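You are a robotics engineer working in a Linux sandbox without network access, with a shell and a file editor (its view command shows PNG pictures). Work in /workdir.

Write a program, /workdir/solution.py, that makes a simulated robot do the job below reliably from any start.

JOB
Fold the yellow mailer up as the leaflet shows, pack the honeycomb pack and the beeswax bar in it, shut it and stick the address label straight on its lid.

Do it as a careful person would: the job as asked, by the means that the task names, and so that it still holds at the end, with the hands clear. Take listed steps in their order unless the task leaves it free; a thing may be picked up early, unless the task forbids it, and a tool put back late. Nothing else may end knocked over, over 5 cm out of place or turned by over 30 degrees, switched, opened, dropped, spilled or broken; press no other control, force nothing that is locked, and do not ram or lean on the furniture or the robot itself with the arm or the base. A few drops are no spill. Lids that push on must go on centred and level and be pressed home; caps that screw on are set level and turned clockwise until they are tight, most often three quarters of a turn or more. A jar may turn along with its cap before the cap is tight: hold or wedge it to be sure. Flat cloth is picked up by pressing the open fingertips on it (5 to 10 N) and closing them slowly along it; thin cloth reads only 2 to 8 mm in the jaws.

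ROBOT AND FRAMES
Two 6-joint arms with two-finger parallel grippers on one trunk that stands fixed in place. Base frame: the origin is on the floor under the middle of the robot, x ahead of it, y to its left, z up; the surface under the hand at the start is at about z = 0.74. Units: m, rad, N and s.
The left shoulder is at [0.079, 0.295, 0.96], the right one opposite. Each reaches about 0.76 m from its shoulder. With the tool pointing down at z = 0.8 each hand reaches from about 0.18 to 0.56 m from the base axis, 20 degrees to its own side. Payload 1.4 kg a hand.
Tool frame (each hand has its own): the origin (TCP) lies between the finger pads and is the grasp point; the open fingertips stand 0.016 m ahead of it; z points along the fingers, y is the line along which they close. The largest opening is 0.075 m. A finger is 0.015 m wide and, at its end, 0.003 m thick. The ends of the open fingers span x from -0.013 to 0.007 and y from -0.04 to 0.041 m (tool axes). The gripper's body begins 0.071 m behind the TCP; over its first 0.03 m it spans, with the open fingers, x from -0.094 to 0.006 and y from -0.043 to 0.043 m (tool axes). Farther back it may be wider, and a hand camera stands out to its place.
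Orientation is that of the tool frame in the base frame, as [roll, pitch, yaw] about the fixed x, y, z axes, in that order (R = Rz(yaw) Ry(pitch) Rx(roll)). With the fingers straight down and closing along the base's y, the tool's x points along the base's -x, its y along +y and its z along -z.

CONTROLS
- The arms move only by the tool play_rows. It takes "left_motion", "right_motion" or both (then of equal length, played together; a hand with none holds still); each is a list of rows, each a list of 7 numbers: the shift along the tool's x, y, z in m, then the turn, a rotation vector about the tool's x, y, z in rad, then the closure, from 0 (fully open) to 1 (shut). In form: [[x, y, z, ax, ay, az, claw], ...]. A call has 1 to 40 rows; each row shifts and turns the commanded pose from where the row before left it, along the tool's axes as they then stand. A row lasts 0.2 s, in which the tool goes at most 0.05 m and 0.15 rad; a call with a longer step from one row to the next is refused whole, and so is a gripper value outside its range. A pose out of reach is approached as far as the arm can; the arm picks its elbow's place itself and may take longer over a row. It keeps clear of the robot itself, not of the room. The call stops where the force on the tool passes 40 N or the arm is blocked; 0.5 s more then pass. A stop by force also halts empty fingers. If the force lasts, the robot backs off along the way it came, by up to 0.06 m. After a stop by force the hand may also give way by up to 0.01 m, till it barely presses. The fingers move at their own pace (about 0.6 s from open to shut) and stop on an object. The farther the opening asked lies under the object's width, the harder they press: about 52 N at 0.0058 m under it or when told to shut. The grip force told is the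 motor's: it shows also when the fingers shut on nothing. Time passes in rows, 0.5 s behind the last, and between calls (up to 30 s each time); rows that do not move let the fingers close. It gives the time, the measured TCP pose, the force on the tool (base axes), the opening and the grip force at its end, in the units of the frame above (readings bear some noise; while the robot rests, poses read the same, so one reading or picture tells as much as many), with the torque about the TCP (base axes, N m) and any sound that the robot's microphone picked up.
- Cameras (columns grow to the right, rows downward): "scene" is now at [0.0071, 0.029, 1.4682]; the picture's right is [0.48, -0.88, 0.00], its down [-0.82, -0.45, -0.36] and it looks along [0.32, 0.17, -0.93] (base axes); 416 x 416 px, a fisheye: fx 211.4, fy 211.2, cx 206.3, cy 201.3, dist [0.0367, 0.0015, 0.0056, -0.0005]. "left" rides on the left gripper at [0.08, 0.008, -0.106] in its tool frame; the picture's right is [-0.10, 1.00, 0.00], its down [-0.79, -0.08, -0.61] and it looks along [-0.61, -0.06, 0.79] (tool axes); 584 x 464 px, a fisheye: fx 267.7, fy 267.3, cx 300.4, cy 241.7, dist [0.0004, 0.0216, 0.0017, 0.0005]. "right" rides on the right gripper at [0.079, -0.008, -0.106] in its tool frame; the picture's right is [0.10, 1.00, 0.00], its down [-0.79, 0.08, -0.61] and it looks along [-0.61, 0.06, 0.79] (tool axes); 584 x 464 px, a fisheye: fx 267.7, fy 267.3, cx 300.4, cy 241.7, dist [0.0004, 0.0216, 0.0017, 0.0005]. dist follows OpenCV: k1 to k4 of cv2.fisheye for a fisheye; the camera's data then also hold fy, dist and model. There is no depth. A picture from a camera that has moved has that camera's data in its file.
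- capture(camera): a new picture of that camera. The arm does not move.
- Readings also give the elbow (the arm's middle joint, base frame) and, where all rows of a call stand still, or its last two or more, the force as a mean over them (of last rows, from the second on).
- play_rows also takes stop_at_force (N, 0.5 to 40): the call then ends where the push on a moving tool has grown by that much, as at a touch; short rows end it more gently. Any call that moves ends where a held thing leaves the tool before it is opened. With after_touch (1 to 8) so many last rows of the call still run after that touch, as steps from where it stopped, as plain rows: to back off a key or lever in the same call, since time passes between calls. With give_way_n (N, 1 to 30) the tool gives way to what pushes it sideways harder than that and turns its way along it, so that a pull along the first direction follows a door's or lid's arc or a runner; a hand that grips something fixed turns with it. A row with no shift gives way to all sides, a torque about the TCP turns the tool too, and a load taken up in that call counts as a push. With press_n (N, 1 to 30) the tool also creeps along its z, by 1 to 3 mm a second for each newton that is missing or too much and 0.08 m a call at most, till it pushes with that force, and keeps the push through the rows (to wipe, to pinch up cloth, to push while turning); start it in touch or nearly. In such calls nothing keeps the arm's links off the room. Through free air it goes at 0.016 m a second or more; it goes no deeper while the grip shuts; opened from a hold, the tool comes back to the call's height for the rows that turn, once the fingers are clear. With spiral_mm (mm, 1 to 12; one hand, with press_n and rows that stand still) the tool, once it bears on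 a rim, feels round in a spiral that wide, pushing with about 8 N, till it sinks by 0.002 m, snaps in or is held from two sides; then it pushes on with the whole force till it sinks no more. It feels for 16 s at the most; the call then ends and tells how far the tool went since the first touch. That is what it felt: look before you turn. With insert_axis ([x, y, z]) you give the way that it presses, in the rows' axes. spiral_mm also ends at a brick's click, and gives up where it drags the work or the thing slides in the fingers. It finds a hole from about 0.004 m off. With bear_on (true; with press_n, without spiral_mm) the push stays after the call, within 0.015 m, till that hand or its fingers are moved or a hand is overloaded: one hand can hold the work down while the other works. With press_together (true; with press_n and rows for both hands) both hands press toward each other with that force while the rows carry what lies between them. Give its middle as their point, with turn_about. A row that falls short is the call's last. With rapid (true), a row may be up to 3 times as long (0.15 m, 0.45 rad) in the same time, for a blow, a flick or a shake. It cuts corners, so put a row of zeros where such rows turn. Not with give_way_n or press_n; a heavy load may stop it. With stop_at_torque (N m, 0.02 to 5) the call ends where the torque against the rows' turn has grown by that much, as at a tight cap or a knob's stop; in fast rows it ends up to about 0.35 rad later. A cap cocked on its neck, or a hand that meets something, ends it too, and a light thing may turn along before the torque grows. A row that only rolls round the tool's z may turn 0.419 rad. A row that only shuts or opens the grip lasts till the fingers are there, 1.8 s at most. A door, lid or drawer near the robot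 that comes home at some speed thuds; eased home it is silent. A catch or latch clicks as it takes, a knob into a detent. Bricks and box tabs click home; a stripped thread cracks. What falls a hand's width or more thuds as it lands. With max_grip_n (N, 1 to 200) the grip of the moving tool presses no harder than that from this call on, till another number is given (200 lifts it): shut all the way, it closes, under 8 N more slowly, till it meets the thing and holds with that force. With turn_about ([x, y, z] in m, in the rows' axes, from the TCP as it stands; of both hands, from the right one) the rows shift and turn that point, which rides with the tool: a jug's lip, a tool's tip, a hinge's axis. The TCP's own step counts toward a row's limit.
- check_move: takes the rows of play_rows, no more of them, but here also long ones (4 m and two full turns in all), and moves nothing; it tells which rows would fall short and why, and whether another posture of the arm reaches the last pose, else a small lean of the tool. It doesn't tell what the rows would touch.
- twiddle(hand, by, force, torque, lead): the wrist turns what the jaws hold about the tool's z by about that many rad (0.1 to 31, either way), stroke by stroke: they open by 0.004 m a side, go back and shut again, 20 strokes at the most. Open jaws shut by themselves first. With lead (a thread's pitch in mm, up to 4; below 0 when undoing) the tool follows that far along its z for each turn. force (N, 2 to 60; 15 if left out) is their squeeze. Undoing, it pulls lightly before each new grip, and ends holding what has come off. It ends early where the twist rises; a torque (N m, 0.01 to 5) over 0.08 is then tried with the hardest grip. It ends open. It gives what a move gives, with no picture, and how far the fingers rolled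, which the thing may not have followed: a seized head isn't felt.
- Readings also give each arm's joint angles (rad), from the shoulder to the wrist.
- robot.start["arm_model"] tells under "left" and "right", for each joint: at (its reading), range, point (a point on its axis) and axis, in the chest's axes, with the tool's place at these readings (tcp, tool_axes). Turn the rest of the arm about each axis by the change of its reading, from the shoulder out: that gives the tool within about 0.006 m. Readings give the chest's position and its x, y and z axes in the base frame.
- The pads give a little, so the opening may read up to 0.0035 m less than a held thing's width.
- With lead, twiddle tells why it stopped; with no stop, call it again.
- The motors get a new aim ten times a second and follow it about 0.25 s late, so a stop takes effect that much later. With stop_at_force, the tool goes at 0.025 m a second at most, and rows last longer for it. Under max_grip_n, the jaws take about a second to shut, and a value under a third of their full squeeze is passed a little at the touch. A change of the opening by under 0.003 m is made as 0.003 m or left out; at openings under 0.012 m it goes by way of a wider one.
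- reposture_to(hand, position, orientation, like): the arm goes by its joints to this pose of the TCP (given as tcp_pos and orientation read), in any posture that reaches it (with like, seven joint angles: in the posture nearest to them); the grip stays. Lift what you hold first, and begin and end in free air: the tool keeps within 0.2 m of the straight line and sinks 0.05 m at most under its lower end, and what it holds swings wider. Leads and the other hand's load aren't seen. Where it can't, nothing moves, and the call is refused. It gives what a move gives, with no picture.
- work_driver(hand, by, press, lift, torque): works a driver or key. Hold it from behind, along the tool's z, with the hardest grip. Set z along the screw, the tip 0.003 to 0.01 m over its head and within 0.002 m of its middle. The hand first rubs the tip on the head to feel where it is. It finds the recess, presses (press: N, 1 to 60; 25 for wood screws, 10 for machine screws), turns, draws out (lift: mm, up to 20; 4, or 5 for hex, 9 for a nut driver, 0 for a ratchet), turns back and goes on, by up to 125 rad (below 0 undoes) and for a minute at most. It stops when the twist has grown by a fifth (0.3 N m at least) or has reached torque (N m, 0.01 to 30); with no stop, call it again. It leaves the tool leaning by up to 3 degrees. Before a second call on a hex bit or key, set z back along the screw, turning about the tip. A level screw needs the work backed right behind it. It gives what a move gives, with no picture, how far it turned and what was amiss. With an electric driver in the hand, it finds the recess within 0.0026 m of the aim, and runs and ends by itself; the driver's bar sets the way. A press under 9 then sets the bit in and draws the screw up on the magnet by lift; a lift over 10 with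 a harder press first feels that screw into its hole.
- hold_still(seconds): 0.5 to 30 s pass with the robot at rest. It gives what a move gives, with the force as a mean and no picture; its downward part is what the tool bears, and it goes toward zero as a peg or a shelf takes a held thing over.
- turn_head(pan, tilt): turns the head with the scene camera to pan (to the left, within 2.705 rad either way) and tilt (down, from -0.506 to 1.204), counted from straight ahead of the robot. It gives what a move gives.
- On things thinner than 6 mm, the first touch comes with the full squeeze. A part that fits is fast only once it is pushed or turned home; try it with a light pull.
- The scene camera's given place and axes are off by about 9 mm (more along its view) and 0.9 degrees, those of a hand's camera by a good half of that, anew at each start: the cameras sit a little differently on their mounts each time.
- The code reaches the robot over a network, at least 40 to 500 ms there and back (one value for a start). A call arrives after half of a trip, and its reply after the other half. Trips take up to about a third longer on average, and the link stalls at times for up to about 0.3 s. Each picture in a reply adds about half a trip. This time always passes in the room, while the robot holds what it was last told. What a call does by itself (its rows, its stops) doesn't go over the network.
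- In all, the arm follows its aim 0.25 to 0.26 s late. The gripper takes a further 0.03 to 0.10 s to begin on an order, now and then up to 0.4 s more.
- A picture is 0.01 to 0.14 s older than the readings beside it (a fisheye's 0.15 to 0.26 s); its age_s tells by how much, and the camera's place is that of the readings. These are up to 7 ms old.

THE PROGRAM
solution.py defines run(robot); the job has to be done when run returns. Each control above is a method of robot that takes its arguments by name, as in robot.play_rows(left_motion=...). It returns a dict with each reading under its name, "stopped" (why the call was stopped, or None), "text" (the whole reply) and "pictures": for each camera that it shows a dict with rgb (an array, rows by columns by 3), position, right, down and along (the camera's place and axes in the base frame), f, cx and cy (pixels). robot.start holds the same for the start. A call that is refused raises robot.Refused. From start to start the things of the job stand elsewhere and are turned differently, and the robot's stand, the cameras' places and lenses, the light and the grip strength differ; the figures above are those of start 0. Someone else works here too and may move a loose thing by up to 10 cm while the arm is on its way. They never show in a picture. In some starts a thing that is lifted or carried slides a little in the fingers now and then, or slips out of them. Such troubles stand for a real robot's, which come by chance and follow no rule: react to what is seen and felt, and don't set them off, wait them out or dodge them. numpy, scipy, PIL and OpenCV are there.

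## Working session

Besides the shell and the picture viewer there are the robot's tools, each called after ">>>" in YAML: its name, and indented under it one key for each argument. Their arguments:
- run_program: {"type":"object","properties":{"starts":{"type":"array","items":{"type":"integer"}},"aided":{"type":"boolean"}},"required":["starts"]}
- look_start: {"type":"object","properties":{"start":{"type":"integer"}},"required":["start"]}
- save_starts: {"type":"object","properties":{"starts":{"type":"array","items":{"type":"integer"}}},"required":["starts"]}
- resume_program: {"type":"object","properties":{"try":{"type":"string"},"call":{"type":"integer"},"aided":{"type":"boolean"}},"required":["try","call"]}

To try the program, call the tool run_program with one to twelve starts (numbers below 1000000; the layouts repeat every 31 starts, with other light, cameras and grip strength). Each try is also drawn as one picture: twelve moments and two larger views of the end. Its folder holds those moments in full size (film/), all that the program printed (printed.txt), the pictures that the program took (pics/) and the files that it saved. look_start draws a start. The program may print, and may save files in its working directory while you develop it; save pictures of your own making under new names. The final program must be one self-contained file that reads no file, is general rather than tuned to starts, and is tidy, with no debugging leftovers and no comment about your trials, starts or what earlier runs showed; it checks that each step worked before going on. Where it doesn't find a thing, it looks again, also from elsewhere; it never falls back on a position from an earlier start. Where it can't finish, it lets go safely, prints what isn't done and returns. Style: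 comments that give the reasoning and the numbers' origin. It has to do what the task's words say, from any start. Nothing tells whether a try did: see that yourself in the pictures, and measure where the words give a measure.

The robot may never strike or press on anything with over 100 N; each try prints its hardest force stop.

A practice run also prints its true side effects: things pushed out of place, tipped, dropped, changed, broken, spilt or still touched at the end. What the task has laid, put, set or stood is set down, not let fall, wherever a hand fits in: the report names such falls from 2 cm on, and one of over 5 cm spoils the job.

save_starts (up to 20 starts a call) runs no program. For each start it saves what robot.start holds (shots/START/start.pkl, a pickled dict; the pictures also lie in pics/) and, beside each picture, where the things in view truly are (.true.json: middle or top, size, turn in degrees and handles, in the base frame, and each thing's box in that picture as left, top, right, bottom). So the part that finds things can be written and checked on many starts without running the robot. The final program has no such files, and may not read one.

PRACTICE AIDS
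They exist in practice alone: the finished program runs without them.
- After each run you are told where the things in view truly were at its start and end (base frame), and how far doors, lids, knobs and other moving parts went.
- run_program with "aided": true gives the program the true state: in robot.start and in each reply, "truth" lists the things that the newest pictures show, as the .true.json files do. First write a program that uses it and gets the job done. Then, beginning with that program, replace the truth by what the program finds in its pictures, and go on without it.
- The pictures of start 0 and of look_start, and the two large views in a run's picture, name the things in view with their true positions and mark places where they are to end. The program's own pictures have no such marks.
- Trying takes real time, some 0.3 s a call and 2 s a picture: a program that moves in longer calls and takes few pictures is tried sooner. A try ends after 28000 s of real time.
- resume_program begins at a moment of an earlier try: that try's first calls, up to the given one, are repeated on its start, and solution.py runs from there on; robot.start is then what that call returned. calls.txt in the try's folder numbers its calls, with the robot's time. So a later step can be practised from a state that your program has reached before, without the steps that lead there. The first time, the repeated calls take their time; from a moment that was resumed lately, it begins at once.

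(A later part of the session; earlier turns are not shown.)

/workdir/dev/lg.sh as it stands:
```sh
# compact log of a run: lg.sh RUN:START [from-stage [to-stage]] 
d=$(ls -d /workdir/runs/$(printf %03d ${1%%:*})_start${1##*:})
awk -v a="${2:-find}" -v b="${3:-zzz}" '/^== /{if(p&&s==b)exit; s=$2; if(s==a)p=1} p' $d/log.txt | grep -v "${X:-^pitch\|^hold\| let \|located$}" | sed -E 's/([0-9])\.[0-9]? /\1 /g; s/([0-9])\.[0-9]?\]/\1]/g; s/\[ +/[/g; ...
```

```bash
cd /workdir/dev; sed -n 243,480p p_job.py
```

```text
            slipped = (arm.where() - arm.aim.p) @ level_push > 0.0014 * level_push @ level_push
            self.against(hand, arc(top, length + 7).but(level), arc(top / 2, length + 9).but(level))
            if not slipped:
                break
        return level

    def over_fold(self, hand, name, arc, radius, angle, drive=0, force=None):
        """The finger, once under a panel, takes it over the top and lets it come back. If it is to bear down with some
        force at the end, each newton that is missing there stands for 1.2 degrees that are missing."""
        path = [arc(a, radius, 0, np.clip(32 - a / 5, 10, 20), 30, drive) for a in np.linspace(60, angle, 9)]
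        self.against(hand, arc(48, radius - 1, 1, 20, 30, drive), *path, step=0.012)
        self.show("folded", hand)  # dev
        if force and self.arms[hand].force[2] < force:
            self.against(hand, arc(angle + min(1.2 * (force - self.arms[hand].force[2]), 9), radius, 0, 10, 30, drive), rest=1)
            self.show("farther", hand)  # dev
        self.rig.wait(SETTLE)
        self.against(hand, *[arc(a, radius + 2) for a in np.linspace(angle - 10, 70, 5)], step=0.02)
        self.rig.go(hand, self.arms[hand].aim.but(UP * 0.03))
        self.box.angles[name] = 90

    def back_ear(self, side):
        self.bring()
        s, name, length, radius, angle = SIGN[side], side + " back ear", 53.8, 42, 157
        marks = [(0, length + 7, 0, 20), (45, radius, 0, 20), (90, radius), (130, radius), (angle, radius)]
        arc, level = self.swing(side, name, (s * 94.7, 82), -Y, 10, marks), np.zeros(3)
        self.hold(OTHER[side], [(-s * 55, 25), (-s * 70, 30)], [arc(*mark) for mark in marks], [{name: a} for a in np.linspace(0, angle, 16)])
        if self.box.angles[name] == 0:
            # an upright blade meets the edge with its whole end, which grips best
            level = self.crack(side, self.swing(side, name, (s * 94.7, 82), -Y, 0, [(0, length + 9), (42, length)]), length, 42, 9)
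        else:
            self.travel(side, arc(0, length + 12, 0, 20).but(UP * 0.03))
        self.rig.go(side, arc(0, length + 5, 0, 20).but(level + UP * 0.002), step=0.008, rest=1)
        self.against(side, *[arc(a, length - 4 - a / 4, 3.5, 20).but(level + UP * 0.002) for a in range(0, 37, 6)], step=0.01)
        self.show("raised", side)  # dev
        self.over_fold(side, name, arc, radius, angle)

    def crack_side(self, side):
        """The finger takes the inner wall's edge between its two tabs. A push of over 9 N would buckle the innermost crease
        first; that would then take all of the roll, and the tabs would stay short of the floor."""
        s, marks = SIGN[side], [(0, 70), (60, 61)]
        if self.box.angles[side + " top"] == 0:
            arc = self.swing(side, side + " inner", (s * 157, -7), -Y, 0, marks)
            self.hold(OTHER[side], [(-s * 20, 0), (-s * 40, 0)], [arc(*mark) for mark in marks])
            self.crack(side, arc, 61, 60, 8.6)
            self.rig.go(side, self.arms[side].aim.but(UP * 0.02))
            self.box.angles[side + " top"] = 10
            self.show("let", side)  # dev
            self.look()

    def on_ear(self, side, back, pitch, opening):
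        """The hand astride a back ear that is folded in, with the back wall at some angle."""
        name = side + " back ear"
        p = self.box.on(name, (SIGN[side] * 130.7, 93, 0), {"back": back, name: 90})[0]
        return Aim(p, self.box.R @ tool(X, -Y, 0, pitch), claw(opening))

    def least_pitch(self, side):
        return self.room(side, beside=[], but=PANELS).best(range(0, 31, 3), lambda pitch: [self.on_ear(side, self.box.angles["back"], pitch, 30)])

    def crack_front(self):
        """The front wall's crease is too stiff for a lift by friction. So the left hand pins the wall to the table,
        and the right hand swings all the rest of the blank up by an ear."""
        pitch, angle = self.least_pitch("right"), 42
        hinge, turn = lambda: self.box.p(0, -59, CARD / 2), lambda a: rot(self.box.R @ X * np.radians(a))
        tipped = lambda *angles: [self.on_ear("right", 0, pitch, 0).turned(hinge(), turn(a)) for a in np.linspace(*angles)]
        self.hold("left", [(-15, -81)], tipped(0, angle, 3), [(placed(FACES["floor"], self.box) - hinge()) @ turn(angle + 5).T + hinge()])
        self.pinch("right", self.on_ear("right", 0, pitch, 30))
        pin = self.arms["left"].aim.but(push=np.zeros(3))
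        self.rig.go("right", *tipped(0, angle, 13), step=0.012, rest=12)
        self.show("tipped", "left", "right")  # dev
        # the pin goes before the blank is laid back, or the crease would be bent flat again
        self.rig.go("right", *tipped(angle, 20, 4), step=0.02)
        self.rig.go("left", pin, pin.but(UP * 0.035))
        self.rig.go("right", *tipped(20, 0, 4), step=0.015)
        self.box.angles["front"] = 20
        self.let_go("right")
        self.look()

    def front(self):
        self.bring()
        if self.box.angles["front"] == 0:
            self.crack_front()
            self.bring()
        radius, angle = 45.5, 152
        marks = [(0, 64, 0, 25, 50), (0, radius, 0, 25, 50), (45, radius, 0, 20), (90, radius), (130, radius), (angle, radius)]
        arc = self.swing("left", "front", (-62, -59), -X, 18, marks)
        self.hold("right", [(40, 22), (60, 22)], [arc(*mark) for mark in marks], [{"front": a} for a in np.linspace(0, angle, 16)])
        self.travel("left", arc(*marks[0]).but(UP * 0.029))
        self.rig.go("left", arc(*marks[0]).but(UP * 0.004), step=0.01)
        self.against("left", arc(0, radius + 2, 1, 25, 50).but(UP * 0.004), step=0.008)
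        self.against("left", *[arc(a, radius, 3, 25 - a / 8, 50 - a / 2, min(a / 5, 3)).but(UP * 0.003) for a in range(0, 37, 6)], step=0.01)
        self.show("raised", "left")  # dev
        # The crease yields at about 180 N mm, which is 4 N at the finger. Near the end the ears meet the floor, and 16 N take the
        # wall to 142 degrees; it then rests at 85. With less, the ears would stand too high for the sides to be rolled over them.
        self.over_fold("left", "front", arc, radius, angle, 4, 16)

    def front_ear(self, side):
        """The ear stands in the air, so the hand pinches it and turns it with the wrist. The wall is held a little short
        of upright, which keeps the ear's lower edge off the floor."""
        self.bring()
        s, name, last = SIGN[side], side + " front ear", 156

        def aim(angle, opening=0):
            p, R = self.box.on(name, (s * 130.7, -96, 0), {"front": 87, name: angle})
            x, z = R[:, 0] * -s, R[:, 1]
            return Aim(p, np.c_[x, cross(z, x), z], claw(opening))

        # the wrist's range may not reach back to the ear's angle; the closing jaws then turn the ear the first bit
        now = self.box.angles[name] - 3
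        astride = lambda angle: aim(angle, 45).but(p=aim(now).p)
        first = self.room(side, beside=[], but=[name, "front"]).best(np.arange(now, now + 43, 3), lambda angle: [astride(angle)])
        work = [astride(first)] + [aim(angle, 15) for angle in np.linspace(30, last, 13)]
        self.hold(OTHER[side], [(-s * 40, 22), (-s * 60, 22)], work, [{name: 45}, {name: 90}])
        self.pinch(side, astride(first), shut=aim(first))
        for angles in ((first, 90), (90, last)):
            self.rig.go(side, *[aim(angle) for angle in np.linspace(*angles, 7)], step=0.01, turn=0.14)
            self.show("ear", side)  # dev
            self.check_pinch(side)
            self.box.angles[name] = sprung(angles[1])
        self.rig.wait(SETTLE)
        self.rig.go(side, *[aim(angle) for angle in np.linspace(last, 90, 6)], step=0.015, turn=0.14)
        self.box.angles[name] = 90
        self.let_go(side, 0.03)

    # ---- the side walls

    def raise_back(self):
        """A pinch is rigid and the wrist tilts only so far, so the hands take turns at the ears. The right one ends holding."""
        box, rest = self.box, 90 - self.box.angles["back"]
        turns = 1 if rest < 52 - self.least_pitch("right") else max(2, int(np.ceil(rest / (52 - max(map(self.least_pitch, HANDS))))))
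        turn, side = rest / turns, HANDS[turns % 2]
        # the blade's sloping edge must stay off the lid
        first = max(47 - turn, *map(self.least_pitch, HANDS[-turns:]))
        for _ in range(turns):
            back = box.angles["back"]
            self.pinch(side, self.on_ear(side, back, first, 30))
            self.stow(OTHER[side])
            self.rig.go(side, *[self.on_ear(side, back + b, first + b, 0).but(push=-UP * 5) for b in np.linspace(0, turn, 9)], step=0.012)
            box.angles["back"] = back + turn
            self.show("up", side)  # dev
            self.check_pinch(side)
            side = OTHER[side]

    def roll(self, side):
        """Curl a side's three panels up and over the ears, and squeeze them till the tabs click into the floor's slots."""
        s, arm, holder, clicks = SIGN[side], self.arms[side], self.arms[OTHER[side]], self.rig.clicks
        # the other hand, which pinches the far side, presses the box down and twists so as to press this side down too
        self.rig.go(OTHER[side], holder.aim.but(R=rot(self.box.R @ Y * s * 0.06) @ holder.aim.R, push=-UP * 10), rest=1)
        self.show("bear", OTHER[side])  # dev
        self.glance(self.eyes.view())
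        held, inward = holder.where(), self.box.R @ (-s * X)

        def aim(x, z, lean, opening, push=0):
            # the box goes along with the soft hand that holds it; its first 3 mm spring back at once
            drift = (holder.where() - held) * [1, 1, 0]
            drift *= 1.3 * max(1 - 0.003 / (np.linalg.norm(drift) + 1e-9), 0)
            R = self.box.R @ tool(-s * X, -Y, lean, 30)
            return Aim(self.box.p(s * x, -14, z) + drift, R, claw(opening), fingertip(R, inward, opening), inward * push)

        if self.box.angles[side + " outer"]:
            # a side that has sprung open again is taken from above
            self.travel(side, aim(104, 100, 18, 70))
            parts = [[(102, 62, 18, 70), (80, 60, 18, 70)], CURL[8:]]
        else:
            self.travel(side, aim(232, 34, 35, 0))
            self.rig.go(side, aim(229, 14, 35, 0), step=0.008)
            # the edge stands only 6 to 10 mm high, so the fingertips skim the table; their lowest corner is 1.7 mm under the aim
            level = self.touch(side, aim(229, 1.7, 35, 0))
            self.rig.go(side, aim(228, 3, 35, 0).but(level), aim(212, 3, 35, 0, 2).but(level), step=0.008)
            self.show("under", side)  # dev
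            parts = [CURL[:3], CURL[3:7], CURL[7:]]
        for part in parts:
            self.rig.go(side, *[aim(*at) for at in part], step=0.008)
            self.show(str(part[-1][:2]), side, OTHER[side])  # dev
        for z, grip, force in ((10, 7, 18), (8, 7, 18), (8, 12, 25)):
            # only a pinch low down brings the tabs over the slots; three layers of card then read under 10.5 mm
            self.rig.go(side, aim(76, z + 1, 0, 26), aim(94.5, z, 0, 0), step=0.004, rest=3, max_grip_n=200)
            self.show("shut", side)  # dev
            if 0.005 < arm.width < 0.0105 and not self.spoil(side):  # dev
            #final if 0.005 < arm.width < 0.0105:
                # a light grip lets the fingers slide, and they wipe the inner wall down into the slots
                self.rig.go(side, aim(94.5, z, 0, 0), rest=2, max_grip_n=grip)
                self.rig.go(side, aim(94.5, 4, 0, 0).but(push=arm.aim.R[:, 2] * force), step=0.004, rest=2)
                self.show("wiped", side)  # dev
                self.rig.go(side, aim(94.5, 6, 0, 0))
            if self.rig.clicks >= clicks + 2 or arm.width < 0.005:
                break
        self.box.angles.update(chain(side, *(LOCKED if self.rig.clicks > clicks else FLAT if arm.width < 0.005 else LOOSE)))
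        self.rig.go(side, aim(82, 7, 0, 25), rest=2, max_grip_n=200)
        self.rig.go(side, aim(82, 75, 0, 25), rest=1)

    def left_wall(self):
        """The back wall would spring back, so it is held till the left side has locked its ear in."""
        self.bring()
        self.crack_side("left")
        self.raise_back()
        self.roll("left")

    def on_wall(self, box):
        return Aim(box.p(-94.5, -20, 34), box.R @ tool(X, -Y, 0, 30), claw(35))

    def slide(self, station="lid", metres=0.025, degrees=6):
        """Unless the box is that near a station, pinch its left wall and slide it there."""
        goal = self.stations[station]
        if not near(self.box, goal, metres, degrees):
            self.pinch("left", self.on_wall(self.box), 0.045)
            self.rig.go("left", self.on_wall(goal).but(claw=1), step=0.012, turn=0.05, rest=1)
            self.box = self.box.at(goal.x, goal.y, goal.yaw)
            self.show("carried", "left")  # dev
            self.look()

    def right_wall(self):
        """The hand needs more room for this than for the flat work, so the box may first have to get away from the feeder."""
        self.slide("roll", 0.012, 3)
        self.crack_side("right")
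        self.pinch("left", self.on_wall(self.box), 0.045)
        self.roll("right")

    def seat(self):
        """The tabs click 1 mm before they are all the way in. The flat ends of upright fingers, set across a rim, press it level."""
        self.slide()
        for hand, s in SIGN.items():
            turns = [self.box.R @ tool(Y, s * X, 0, pitch) for pitch in (0, 5, 10)]
            aim = self.room(hand).best((Aim(self.box.p(s * 92, -8, 61), R, 1) for R in turns), lambda aim: [aim.but(UP * 0.015)])
            self.travel(hand, aim.but(UP * 0.015))
            self.confirm()
            self.press(hand, aim, 15)
            self.stow(hand)

    # ---- the goods

    def grips(self, thing, opening):
        """Ways to hold a thing across its width, by pitch and by the side the camera is on."""
        return {(pitch, way): Aim(thing.p(0, 0, 7), rz(thing.yaw) @ tool(Y, way * X, 0, pitch), claw(opening), TIP + [0.006, 0, 0])
                for pitch in range(0, 41, 8) for way in (1, -1)}

    def nudge(self, name, goal):
        """Draw a thing that no grip reaches toward a goal, with a fingertip on its top."""
        thing = self.things[name]
```

```bash
cd /workdir/dev; sed -n 480,716p p_job.py
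```

```text
        thing = self.things[name]
        top, wanted = thing.p(0, 0, thing.size[2]), thing.at(goal.x, goal.y, 0).p(0, 0, thing.size[2])
        end = wanted
        if thing.base == TABLE:
            free = np.minimum(self.table.clearance([self.box, *self.besides(name)]), self.table.inside)
            end = min((top + rz(turn) @ X * far for turn in range(0, 360, 15) for far in (0.05, 0.08, 0.11)),
                      key=lambda p: np.linalg.norm(p - wanted) + 5 * max(0.05 - look_up(free, np.linspace(top, p, 8)[3:]).min(), 0))
        over, start, stop, off = self.room("left", but=[name]).best(self.pressing("left", [top + UP * 0.025, top, end, end + UP * 0.025]))
        self.travel("left", over)
        self.press("left", start, 5)
        push = 5 * (SLIDING * unit(end - top) - UP)
        self.rig.go("left", start.but(push=push), stop.but(push=push), stop.but(push=-UP * 5), stop, off, step=0.012)
        self.things[name] = thing.at(*end[:2], thing.yaw)
        self.show("nudged", "left")  # dev

    def over(self, thing):
        """How high a thing is carried at its place: just off the table, or clear of the box's rim."""
        return UP * (0.015 if thing.base == TABLE else 0.072)

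    def pair(self, name, start, goal):
        """The kinds of grip that take a thing from a start and put it level at a goal, or None."""
        takes, puts = self.grips(start, 75), self.grips(goal, start.size[1] + 10)
        with contextlib.suppress(Upset):
            return self.room("left", but=[name]).best(
                ((a, b) for a in takes for b in puts if a[0] == b[0]),
                lambda pair: [takes[pair[0]], puts[pair[1]], takes[pair[0]].but(UP * 0.045), puts[pair[1]].but(self.over(goal))], 0.3)

    def take(self, name, grip):
        arm, thing = self.arms["left"], self.things[name]
        print("grip", grip)  # dev
        # a last look from just above, since the thing may have been moved meanwhile
        self.travel("left", self.grips(thing, 75)[grip].but(UP * 0.03 + self.over(thing)), rest=1)
        seen = self.spot(self.eyes.view("left"), name, 0.04) if thing.base == TABLE else thing
        if seen is None or not near(seen, thing, 0.02, 15, 180):
            raise Upset(f"the {name} is not where it was")
        seen.yaw = thing.yaw + (seen.yaw - thing.yaw + 90) % 180 - 90
        take = self.grips(seen, 75)[grip]
        self.rig.go("left", take.but(UP * 0.04), take, step=0.012, rest=1)
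        self.rig.go("left", take.but(claw=1), rest=5, max_grip_n=25)
        self.show("taken", "left")  # dev
        if not 12 < arm.width * 1000 < THINGS[name][0][1] + 3:
            self.rig.go("left", take, take, take, take.but(UP * 0.045), step=0.015, max_grip_n=200)
            raise Upset(f"the fingers have missed the {name}")
        arm.load, self.origins["left"] = (seen.points() - take.tip()) @ take.R + TIP, arm.aim
        del self.things[name]
        self.rig.go("left", arm.aim.but(self.over(thing)), step=0.012)

    def put(self, name, goal, grip):
        arm = self.arms["left"]
        put = self.grips(goal, min(arm.width * 1000 + 11, 75))[grip]

        def check():
            self.show("carrying", "left")  # dev
            if arm.width < 0.012:
                arm.load = Arm.load
                raise Upset(f"the {name} has slipped out of the fingers")

        check()
        self.travel("left", put.but(self.over(goal), claw=1))
        self.confirm()
        check()
        self.rig.go("left", put.but(UP * 0.012, claw=1), step=0.015)
        self.rig.go("left", put.but(claw=1), step=0.005, rest=1)
        arm.load, self.things[name] = Arm.load, goal
        self.show("down", "left")  # dev
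        self.rig.go("left", put, rest=2, max_grip_n=200)
        self.rig.go("left", put.but(UP * 0.015 + self.over(goal)), step=0.015)

    def shift(self, name, goal, good):
        """Take a thing to goal() till its place is good. If no grip suits both places, it is set down at a third on the way."""
        spare = grips = None
        for _ in range(10):
            thing = self.things.get(name)
            if thing and good(thing):
                return
            try:
                if thing:
                    spare, grips = None, self.pair(name, thing, goal())
                    if not grips:
                        spares = list(self.asides(name, distance(fill(self.box.bodies()))))
                        spare = next((place for place in spares if self.pair(name, place, goal())), spares[0])
                        grips = self.pair(name, thing, spare)
                    if grips:
                        self.take(name, grips[0])
                    else:
                        self.nudge(name, spare if thing.base == TABLE else goal())
                if grips:
                    self.put(name, spare or goal(), grips[1])
            except Upset as upset:
                print("Trying again:", upset)
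            view = self.look()
            if not len(self.arms["left"].load):
                self.find(name, view)
        raise Unfinished(f"the {name} could not be moved")

    def pack(self):
        """The goods lie side by side, lengthwise from front to back. The pack goes first, to the far side."""
        slot = lambda name, x: Thing(*self.box.p(x, 4, 0)[:2], self.box.yaw + 90, THINGS[name][0], FLOOR)

        def good(thing, alone=False):
            # clear of where the wings and the tuck flap come down; the first thing has to leave one half of the floor free
            x, y, _ = np.transpose([self.box.local(p) for p in thing.bodies()[0]])
            return thing.base == FLOOR and np.abs(x).max() < 84 and y.min() > -53 and not (alone and min(x.max(), -x.min()) > 10)

        self.shift("pack", partial(slot, "pack", 29), partial(good, alone=True))
        self.attempt(self.slide)
        self.shift("bar", partial(slot, "bar", -40 * np.sign(self.box.local(self.things["pack"].p(0, 0, 0))[0])), good)
        for name in GOODS:
            del self.things[name]

    # ---- the lid

    def on_lid(self, side, x, y, z, opening):
        """The hand comes from its own side, with the blades' sloping edges about upright, astride the plane of the upright lid."""
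        return Aim(self.box.p(SIGN[side] * x, y, z), self.box.R @ tool(Y, SIGN[side] * X, 0, 50), claw(opening), TIP - [0.006, 0, 0])

    def wing(self, side):
        """The front finger goes round the wing's crease; the other then lies behind the lid, and the jaws finish the fold."""
        self.slide()
        box, s, holder = self.box, SIGN[side], OTHER[side]

        def aim(angle, force=0.0, reach=35):
            c, n = np.cos(np.radians(angle)), np.sin(np.radians(angle))
            y = 59 - reach * n - CARD / 2
            opening = min(55, 59 + CARD / 2 - y + (167 - angle) / 3.5)
            return self.on_lid(side, 87 + reach * c, y + opening / 2, 136, opening).but(push=box.R @ [-s * n, -c, 0] * force)

        def both(*path):
            # the hand that pinches the lid's top takes up the push and its moment
            grip = self.arms[holder].aim
            back = [grip.but(push=-aim.push, twist=cross(aim.push, aim.p - grip.p)) for aim in path]
            self.rig.move({side: path, holder: back}, step=0.008)
            self.show("wing", side)  # dev

        # just under the lid's top, so that the finger passes well over a wing that is folded already
        self.pinch(holder, self.on_lid(holder, 48, 59, 165, 40), 0.075)
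        self.travel(side, aim(-16, 0, 75))
        self.rig.go(side, aim(-35, 0, 43), step=0.015)
        both(aim(-12, 1.5), *[aim(angle, 3) for angle in (8, 35, 65, 95, 120, 140)], aim(155, 2), aim(167, 0, 34))
        # if friction has kept the finger near the crease, the jaws have to shut farther for the same angle
        if s * box.local(self.arms[side].where())[0] > 61:
            both(aim(172.5, 0, 34))
        self.rig.wait(4)
        both(aim(150, 0, 31), aim(125, 0, 30), aim(100, 0, 30), aim(60, 0, 33), aim(30, 0, 60))
        box.angles[side + " wing"] = 90
        self.let_go(holder, 0.075)

    def wings(self):
        """A wing that is short of a right angle would land on the rim, so one that looks so is folded again."""
        for side in HANDS[::-1] * 3:
            name = side + " wing"
            if self.seeming[name] < 89.5:
                self.attempt(partial(self.wing, side), *[{name: angle} for angle in (90, 45, 20, 0)])

    def hold_rim(self):
        """The right hand bears on the middle of its wall, which loads both corners and so keeps the box from turning."""
        arm, R = self.arms["right"], self.box.R @ tool(-X, -Y, 30, 10)
        for _ in range(4):
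            rim = Aim(self.box.p(self.rim, 5, 60), R, 1, corner(R))
            self.travel("right", rim.but(UP * 0.015))
            self.confirm()
            level = self.touch("right", rim)
            # the rim holds the fingertip up by 3 mm or more, and it runs sideways by less than 3.5 mm
            if arm.where()[2] - arm.aim.p[2] > 0.002 and abs(self.astray()) < 3.5:
                self.bear("right", rim.but(level), 18)
                if self.held():
                    return
            else:
                self.rim -= 4 * np.sign(self.astray())
            self.rig.go("right", arm.aim.but(push=np.zeros(3)), rim.but(UP * 0.015), step=0.01)
        raise Upset("the right hand does not find the box's rim")

    def astray(self):
        """How far outward the right fingertip has run from its aim, in mm. A leaning one runs 1 mm inward by itself."""
        return self.box.local(self.arms["right"].where())[0] - self.rim + 1

    def held(self):
        """Whether the right hand still bears on the rim; without it, the left hand would push the whole box away.
        The rim is only 9 mm wide. A fingertip that has slid off tells on which side its middle lies."""
        held = self.arms["right"].force[2] > 9 and abs(self.astray()) < 12
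        if not held:
            self.rim -= 4 * np.sign(self.astray())
        return held

    def tuck(self):
        """Fold the tuck flap as far as the wrist turns, so that a fingertip can later rest on it."""
        self.slide()
        box, grip = self.box, self.on_lid("left", 45, 59, 205, 40)
        turned = lambda angle: grip.but(claw=1).turned(box.p(0, 59, 174), rot(box.R @ X * np.radians(angle)))
        self.hold_rim()
        last = self.room("left", but=["tuck"]).best(range(86, 59, -2), lambda angle: [turned(angle)])
        self.pinch("left", grip, 0.04)
        self.rig.go("left", *[turned(angle) for angle in np.linspace(0, last, 10)], step=0.012)
        self.show(f"tuck {last}", "left")  # dev
        self.check_pinch("left")
        self.rig.wait(4)
        self.most["tuck"], box.angles["tuck"] = last + 3, sprung(last + 3)
        self.rig.go("left", *[turned(angle) for angle in np.linspace(last, box.angles["tuck"], 5)], step=0.015)
        self.let_go("left", 0.04)

    def on_tuck(self, place, lid, tuck, off=0.0):
        """The front finger of the open hand on the tuck flap's outside, with the force that holds both creases there.
        place: where along the flap, and the hand's pitch."""
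        box, (x, pitch) = self.box, place
        R, angles, moments, levers = box.R @ tool(Y, -X, 15, pitch), {"lid": lid, "tuck": tuck}, [], []
        p = box.on("tuck", (x, 231.7 + 39, -CARD / 2 - off), angles)[0]
        # a crease is a spring from its rest to the farthest that it has been folded, and yields there at about 1 N mm a mm
        for name, strength in (("lid", 0.175), ("tuck", 0.16)):
            most = max(self.most[name], angles[name], 13)
            moments.append(strength * max(angles[name] - sprung(most), 0) / (most - sprung(most)))
            levers.append(cross(box.R @ X, p - box.on(name, (x, PANELS[name][1][1], 0), angles)[0]))
        return Aim(p, R, claw(72), fingertip(R, box.R @ -Y, 72), np.linalg.lstsq(levers, moments, rcond=None)[0] * (off == 0))

    def on_top(self, place, lid, radius, opening, force=0.0, off=0.0, lean=3):
        """The back finger on the lid's top."""
        p, axes = self.box.on("lid", (place[0], 117 + radius, -CARD / 2 - off), {"lid": lid})
        R = self.box.R @ tool(Y, -X, lean, place[1])
        return Aim(p, R, claw(opening), fingertip(R, self.box.R @ Y, opening), axes[:, 2] * force)

    def resting(self):
        return sprung(self.most["lid"]), sprung(self.most["tuck"])

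    def felt(self):
        """The flap's angle, as told by how near to the lid's crease the fingertip on it is (law of cosines)."""
        span = np.linalg.norm((self.box.local(self.arms["left"].where()) - [0, 59, 59.3])[1:])
        return np.degrees(np.arccos(np.clip((span ** 2 - 114.7 ** 2 - 39 ** 2) / (2 * 114.7 * 39), -1, 1))) + 1

    def lead(self, place, *stages, until=180):
        """The fingertip sticks to the flap by friction, so its place sets both creases, as long as neither is eased.
        The arm is soft, so after each stage the aims are shifted by what the hand has missed. It ends early at a flap's angle (until)."""
        arm, back, bias = self.arms["left"], self.box.R @ Y, 0.0
        self.rig.go("left", self.on_tuck(place, *self.resting(), 12), rest=1)
        for stage in ([(*self.resting(), 1), *stages[0]], *stages[1:]):
            aims = [self.on_tuck(place, *angles) for angles in stage]
            self.rig.go("left", *[aim.but(back * bias) for aim in aims], step=0.008)
            self.show(f"lead {stage[-1]} {bias * 1000:.0f} felt {self.felt():.0f}", "left", "right")  # dev
            self.most = {name: max(self.most[name], angle) for name, angle in zip(("lid", "tuck"), stage[-1])}
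```

```bash
cd /workdir/dev; W=200 ./lg.sh 67:23 seat | cut -c1-220 | tail -60
```

```text
 look (405,70,-90) err(0.6,0.7,-0.5) found0.88 moved(-1,-1,1)
 spot scene pack (403,45,-1) score0.56 found-1.00 err(0.4,-0.6,0.5)
 spot scene pack (403,45,-1) score0.56 found-1.00 err(0.4,-0.6,0.5)
 look (405,70,-90) err(0.5,0.7,-0.4) found0.88 moved(-1,-1,1)
 spot scene pack (403,45,-1) score0.56 found-1.00 err(0.4,-0.5,0.6)
tight left 0.49
grip (40, 1)
 spot left bar (332,309,157) score0.87 found0.90 err(-2.2,0.6,-0.6)
307 taken l:[-238 -79 5] lag[-1 -1 -2] F[-0 -0 0] w30 g22
308 carrying l:[-239 -80 19] lag[-1 -2 -2] F[-0 0 -2] w30 g22
309 carrying l:[-41 0 81] lag[-1 -3 -0] F[-0 -0 1] w30 g22
311 down l:[-40 1 7] lag[-0 -2 -2] F[1 1 1] w30 g22
 look (405,70,-90) err(0.6,0.9,-0.6) found0.88 moved(-0,-1,0)
 spot scene pack (403,45,-1) score0.57 found-1.00 err(0.6,-0.6,0.4)
 lies bar 0.58 0.55
 spot scene bar (408,112,-1) score0.58 found-1.00 err(-3.0,0.9,0.4)
 lies bar 0.58 0.55
 spot scene bar (408,112,-1) score0.58 found-1.00 err(-3.0,0.9,0.4)
314 done
== wings 947 412 1304
317 pinched l:[-49 57 164] lag[-1 -1 -0] F[-0 0 1] w2 g50 M(-1,-1,0)
320 wing r:[52 53 138] lag[-1 -1 2] F[1 1 0] w10 g1 Rw=168
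322 wing r:[135 54 136] lag[-3 -0 0] F[-0 3 -0] Rw=98
 states [5 0 -28 -39 -41]
 look (406,70,-92) err(0.5,0.8,0.0) found0.87 moved(-1,0,-0)
329 pinched r:[44 56 166] lag[-3 -2 1] F[0 1 0] w2 g50
332 wing l:[-59 53 133] lag[-5 -1 -2] F[-2 1 1] w10 g2 Lw=163
334 wing l:[-141 54 133] lag[-2 -1 -2] F[1 -3 0] Lw=95 Li=97
 states [5 0 -27 -32 -27]
 look (406,70,-92) err(1.0,0.9,-0.2) found0.89 moved(-1,-1,-0)
338 done
== tuck 1035 440 1416
341 touch r:[89 4 56] lag[-5 -0 4] F[-0 -0 2]
345 touch r:[92 2 58] lag[-5 -2 6] F[2 -1 6]
349 touch r:[97 2 57] lag[-5 -2 5] F[1 -0 7]
353 touch r:[101 2 56] lag[-4 -2 4] F[0 -0 6]
 look (406,70,-92) err(0.7,0.8,-0.2) found0.88 moved(-1,-1,0)
RETRY the right hand does not find the box's rim ()
358 touch r:[109 3 53] lag[-1 -1 1] F[1 -2 2]
362 touch r:[112 3 54] lag[-1 -1 2] F[0 0 0]
363 press r:[142 -10 26] lag[28 -15 -24] F[0 -0 1]
364 more r:[161 -20 13] lag[47 -25 -36] F[1 -3 2]
368 touch r:[109 4 53] lag[-1 -1 1] F[0 0 1]
372 touch r:[112 3 53] lag[-1 -2 1] F[0 -0 0]
 look (406,70,-92) err(0.9,0.9,-0.2) found0.89 moved(-1,-1,0)
RETRY the right hand does not find the box's rim ()
377 touch r:[117 3 52] lag[-1 -1 0] F[0 -1 2]
381 touch r:[121 3 53] lag[-1 -1 1] F[-0 -0 1]
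385 touch r:[125 4 53] lag[-1 -0 1] F[-0 0 1]
389 touch r:[129 4 52] lag[-1 -0 0] F[0 -1 1]
 look (406,70,-92) err(0.8,0.7,-0.2) found0.87 moved(-1,-1,0)
RETRY the right hand does not find the box's rim ()
394 touch r:[133 3 53] lag[-0 -1 1] F[0 -1 0]
398 touch r:[129 3 52] lag[-1 -1 0] F[1 -2 1]
402 touch r:[133 4 52] lag[-1 -0 0] F[0 -1 0]
406 touch r:[136 4 53] lag[-1 -0 1] F[0 0 2]
 look (406,70,-92) err(1.0,0.7,-0.3) found0.88 moved(-1,-1,0)
RETRY the right hand does not find the box's rim ()
FAILED Unfinished(Upset("the right hand does not find the box's rim"))
```

```bash
cd /workdir/dev; W=260 ./lg.sh 67:118 rfe | cut -c1-260 | head -90
```

```text
== rfe 526 229 685
tight left 0.61
166 touch l:[-38 23 0] lag[1 1 6] F[-2 -4 6] w0 g43 M(2,1,0)
167 press l:[-41 21 -3] lag[-1 -0 -1] F[-2 1 20] w0 g43 M(2,1,0)
 look (410,31,-94) err(-0.5,-0.2,-0.0) found0.82 moved(2,1,0) Rfe0/-13
170 pinched r:[131 -55 39] lag[1 -1 0] F[3 -3 0] w1 g56 Rfe=12
171 ear r:[96 -26 40] lag[1 -1 0] F[3 -3 2] w1 g56 Rfe=89
172 ear r:[63 -46 40] lag[1 0 1] F[-2 0 1] w1 g56 Rfe=155
 states [5 0 0 0 -0]
 look (410,31,-94) err(-0.3,-0.1,0.0) found0.93 moved(1,0,0)
179 done Rfe=90
== lr 580 249 761
182 touch r:[20 0 0] lag[0 0 5] F[4 -2 8] w0 g43
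183 press r:[21 0 -2] lag[1 0 -0] F[2 -2 22] w0 g43
 look (410,31,-94) err(-1.4,-0.7,0.0) found0.73 moved(0,0,-0)
187 touch l:[-226 -5 -0] lag[-0 1 7] F[-0 -2 10]
188 pushed l:[-214 -6 0] lag[2 1 0] F[-10 -3 0] w31 g5 r:[17 -0 -1] lag[-3 -1 0] F[11 -3 20] w0 g43
189 cracked l:[-179 -4 56] lag[8 2 -3] F[0 0 -3] Lt=10 Li=2
193 touch l:[-225 -6 -1] lag[0 0 7] F[-0 -1 12] Lt=4 Li=1
194 pushed l:[-212 -6 0] lag[4 0 1] F[-10 3 0] w30 g4 r:[17 -0 -1] lag[-3 -1 0] F[11 -4 21] w0 g43 Lt=6
195 cracked l:[-182 -4 56] lag[5 2 -3] F[-2 5 -0] w30 g1 Lo=11 Lt=34 Li=17
 look (410,31,-94) err(-0.3,-0.2,-0.0) found0.93 moved(1,0,0)
203 pinched l:[-94 94 39] lag[-0 1 2] F[-0 -0 1] w1 g56 M(1,1,0)
204 up l:[-95 56 49] lag[-0 -0 -1] F[-0 1 1] w1 g55 M(1,-1,2) back=37
207 pinched r:[95 57 52] lag[0 -0 1] F[1 -3 0] w2 g56 M(1,-2,2)
211 up r:[97 22 34] lag[2 -0 -0] F[0 -1 9] w1 g56 M(1,3,0) back=81
212 bear r:[94 21 33] lag[-0 -1 -2] F[2 -1 11] w1 g56 M(1,4,1) Rbe=92
 look (414,30,-93) err(0.1,-1.3,-0.2) found0.76 moved(1,4,1) back90/82
216 touch l:[-228 -13 -0] lag[0 0 5] F[-6 -8 15] w0 g43
217 under l:[-213 -14 4] lag[-1 -0 -0] F[-6 0 -1] w0 g43 M(1,1,1) Lt=11
218 (178, 47) l:[-175 -12 49] lag[2 1 2] F[-2 -0 -2] w0 g42 r:[94 18 33] lag[0 -0 -2] F[0 -0 9] w1 g56 M(2,1,1) Lo=11 Lt=37 Li=17
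219 (79, 73) l:[-77 -10 77] lag[2 3 4] F[-1 -1 0] r:[94 18 33] lag[0 -0 -2] F[0 -0 9] w1 g56 M(2,1,1) Lo=90 Li=13
220 (73, 15) l:[-71 -7 19] lag[1 6 4] F[0 1 3] r:[94 18 33] lag[0 -0 -2] F[1 -1 9] w1 g56 M(3,1,1) Lt=63 Li=93
221 shut l:[-93 -7 14] lag[0 6 4] F[3 1 7] w8 g56 M(3,1,1) Lt=67 Li=113
223 wiped l:[-93 -2 6] lag[1 11 2] F[0 -5 7] w9 g4 M(3,1,1)
225 shut l:[-91 -9 9] lag[2 4 1] F[4 4 -0] w8 g56 M(5,-2,3) Lt=62 Li=118 Rbe=95
227 wiped l:[-93 -5 6] lag[1 8 2] F[0 -6 11] w9 g9 M(4,-0,2)
229 shut l:[-91 -10 9] lag[2 3 1] F[4 3 0] w8 g56 M(5,-2,3)
231 wiped l:[-95 -0 7] lag[-0 13 3] F[0 -8 15] w8 g14 M(2,2,0) Rbe=93
 states [5 -52 340 249 147 -37]
 look (410,27,-90) err(0.9,-0.7,0.1) found0.95 moved(3,-3,3)
RETRY None {'back': 46, 'left outer': 52, 'left top': 42, 'left inner': 66}
241 pinched r:[95 58 52] lag[1 1 1] F[1 -2 0] w1 g56 M(-1,2,-1) back=39 Lo=52 Lt=36 Li=69 Rbe=89
242 up r:[95 24 36] lag[1 1 0] F[-0 -2 10] w1 g56 M(-1,5,-1) back=83
243 bear r:[94 22 34] lag[-0 -0 -1] F[1 -3 15] w2 g56 M(-1,6,-1) Rbe=90
 look (415,27,-91) err(1.2,-0.9,0.3) found0.78 moved(-1,6,-1)
245 (80, 60) l:[-80 -14 61] lag[-0 -0 1] F[-1 -2 1] r:[94 19 34] lag[-0 0 -1] F[1 -3 12] w2 g56 M(-1,1,-0) Lo=60 Lt=40 Li=76
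stopped: stopped in row 9 (left hand): the force on the tool passed its limit at 54 N (the readings are from after the stop); the commanded pose is now the measured one []
 states [5 -43 359 298 173 -6]
 look (412,24,-89) err(0.5,-0.9,0.2) found0.89 moved(2,-2,2) Lt42/13
RETRY a hand has met something in its way {'back': 46, 'left outer': 52, 'left top': 42, 'left inner': 66}
258 pinched r:[95 56 52] lag[0 0 1] F[-0 0 1] w1 g56 back=45 Lfe=91 Lo=55 Lt=13 Li=66 Rfe=92
259 up r:[95 22 35] lag[1 -0 0] F[-0 -1 9] w1 g56 M(-1,3,-1) back=89
260 bear r:[94 20 33] lag[-0 -2 -1] F[3 -4 13] w2 g56 M(-0,3,-0)
 look (414,24,-89) err(-1.2,-0.1,0.2) found0.78 moved(-0,3,-0) Lt42/13
262 (80, 60) l:[-79 -15 59] lag[0 -1 -0] F[0 -0 1] r:[95 18 33] lag[-0 -2 -1] F[1 -3 11] w2 g56 Lo=41
263 (73, 15) l:[-100 -12 18] lag[-27 1 3] F[-7 0 19] w37 g56 r:[95 18 33] lag[-0 -2 -1] F[2 -2 12] w2 g56 Lfe=84 Lo=55 Lt=35 Li=51
264 shut l:[-116 -12 18] lag[-21 1 8] F[-5 -3 29] w37 g56 Lo=52 Lt=40 Li=47
265 shut l:[-117 -13 16] lag[-22 0 8] F[-5 -1 31] w37 g56
266 shut l:[-117 -13 16] lag[-22 0 8] F[-5 -2 31] w37 g56
 >> stopped in row 3 (left hand): the held thing left the tool; the commanded pose is now the measured one
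stopped: stopped in row 3 (left hand): the held thing left the tool; the commanded pose is now the measured one []
 states [5 -44 352 292 173 -5]
 look (408,19,-84) err(-0.2,-0.1,-0.6) found0.88 moved(6,-6,5) front90/80 Lo52/66 Lt42/9 Li66/55
RETRY None {'back': 46, 'left outer': 52, 'left top': 42, 'left inner': 66}
279 pinched r:[94 56 52] lag[0 -0 1] F[0 -0 1] w1 g56 front=80 back=46 Lfe=87 Lo=66 Lt=9 Li=55
280 up r:[95 21 35] lag[1 -1 0] F[-0 -3 11] w1 g56 M(-1,3,-1) back=89
281 bear r:[93 19 33] lag[-1 -3 -1] F[4 -4 15] w2 g56 M(-1,3,-1)
 look (410,20,-85) err(-0.4,-0.6,-0.4) found0.73 moved(-1,3,-0) front90/80 Lo52/66 Lt42/9 Li66/55
283 (80, 60) l:[-79 -15 60] lag[0 -1 0] F[-0 -0 0] r:[94 19 33] lag[-1 -2 -1] F[2 -3 12] w2 g56 Lo=41 Lt=17 Li=69
284 (73, 15) l:[-103 -13 18] lag[-30 0 3] F[-6 5 22] w37 g55 r:[94 19 33] lag[-1 -2 -1] F[2 -5 13] w2 g56 Lfe=81 Lo=52 Lt=36 Li=51
285 shut l:[-120 -13 17] lag[-25 0 7] F[-6 -0 30] w36 g54 Lfe=80 Lbe=87 Lo=50
286 shut l:[-120 -14 15] lag[-26 -0 7] F[-6 0 33] w36 g54 Lt=39 Li=49
287 shut l:[-120 -14 15] lag[-26 -0 7] F[-5 0 32] w36 g54
 >> stopped in row 3 (left hand): the held thing left the tool; the commanded pose is now the measured one
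stopped: stopped in row 3 (left hand): the held thing left the tool; the commanded pose is now the measured one []
 states [5 -45 348 287 174 -3]
 look (406,15,-81) err(-1.2,-0.2,-0.1) found0.90 moved(6,-4,4) front90/77 Lo52/63 Lt42/9 Li66/55
RETRY None {'back': 46, 'left outer': 52, 'left top': 42, 'left inner': 66}
FAILED Unfinished('the card springs back')
```

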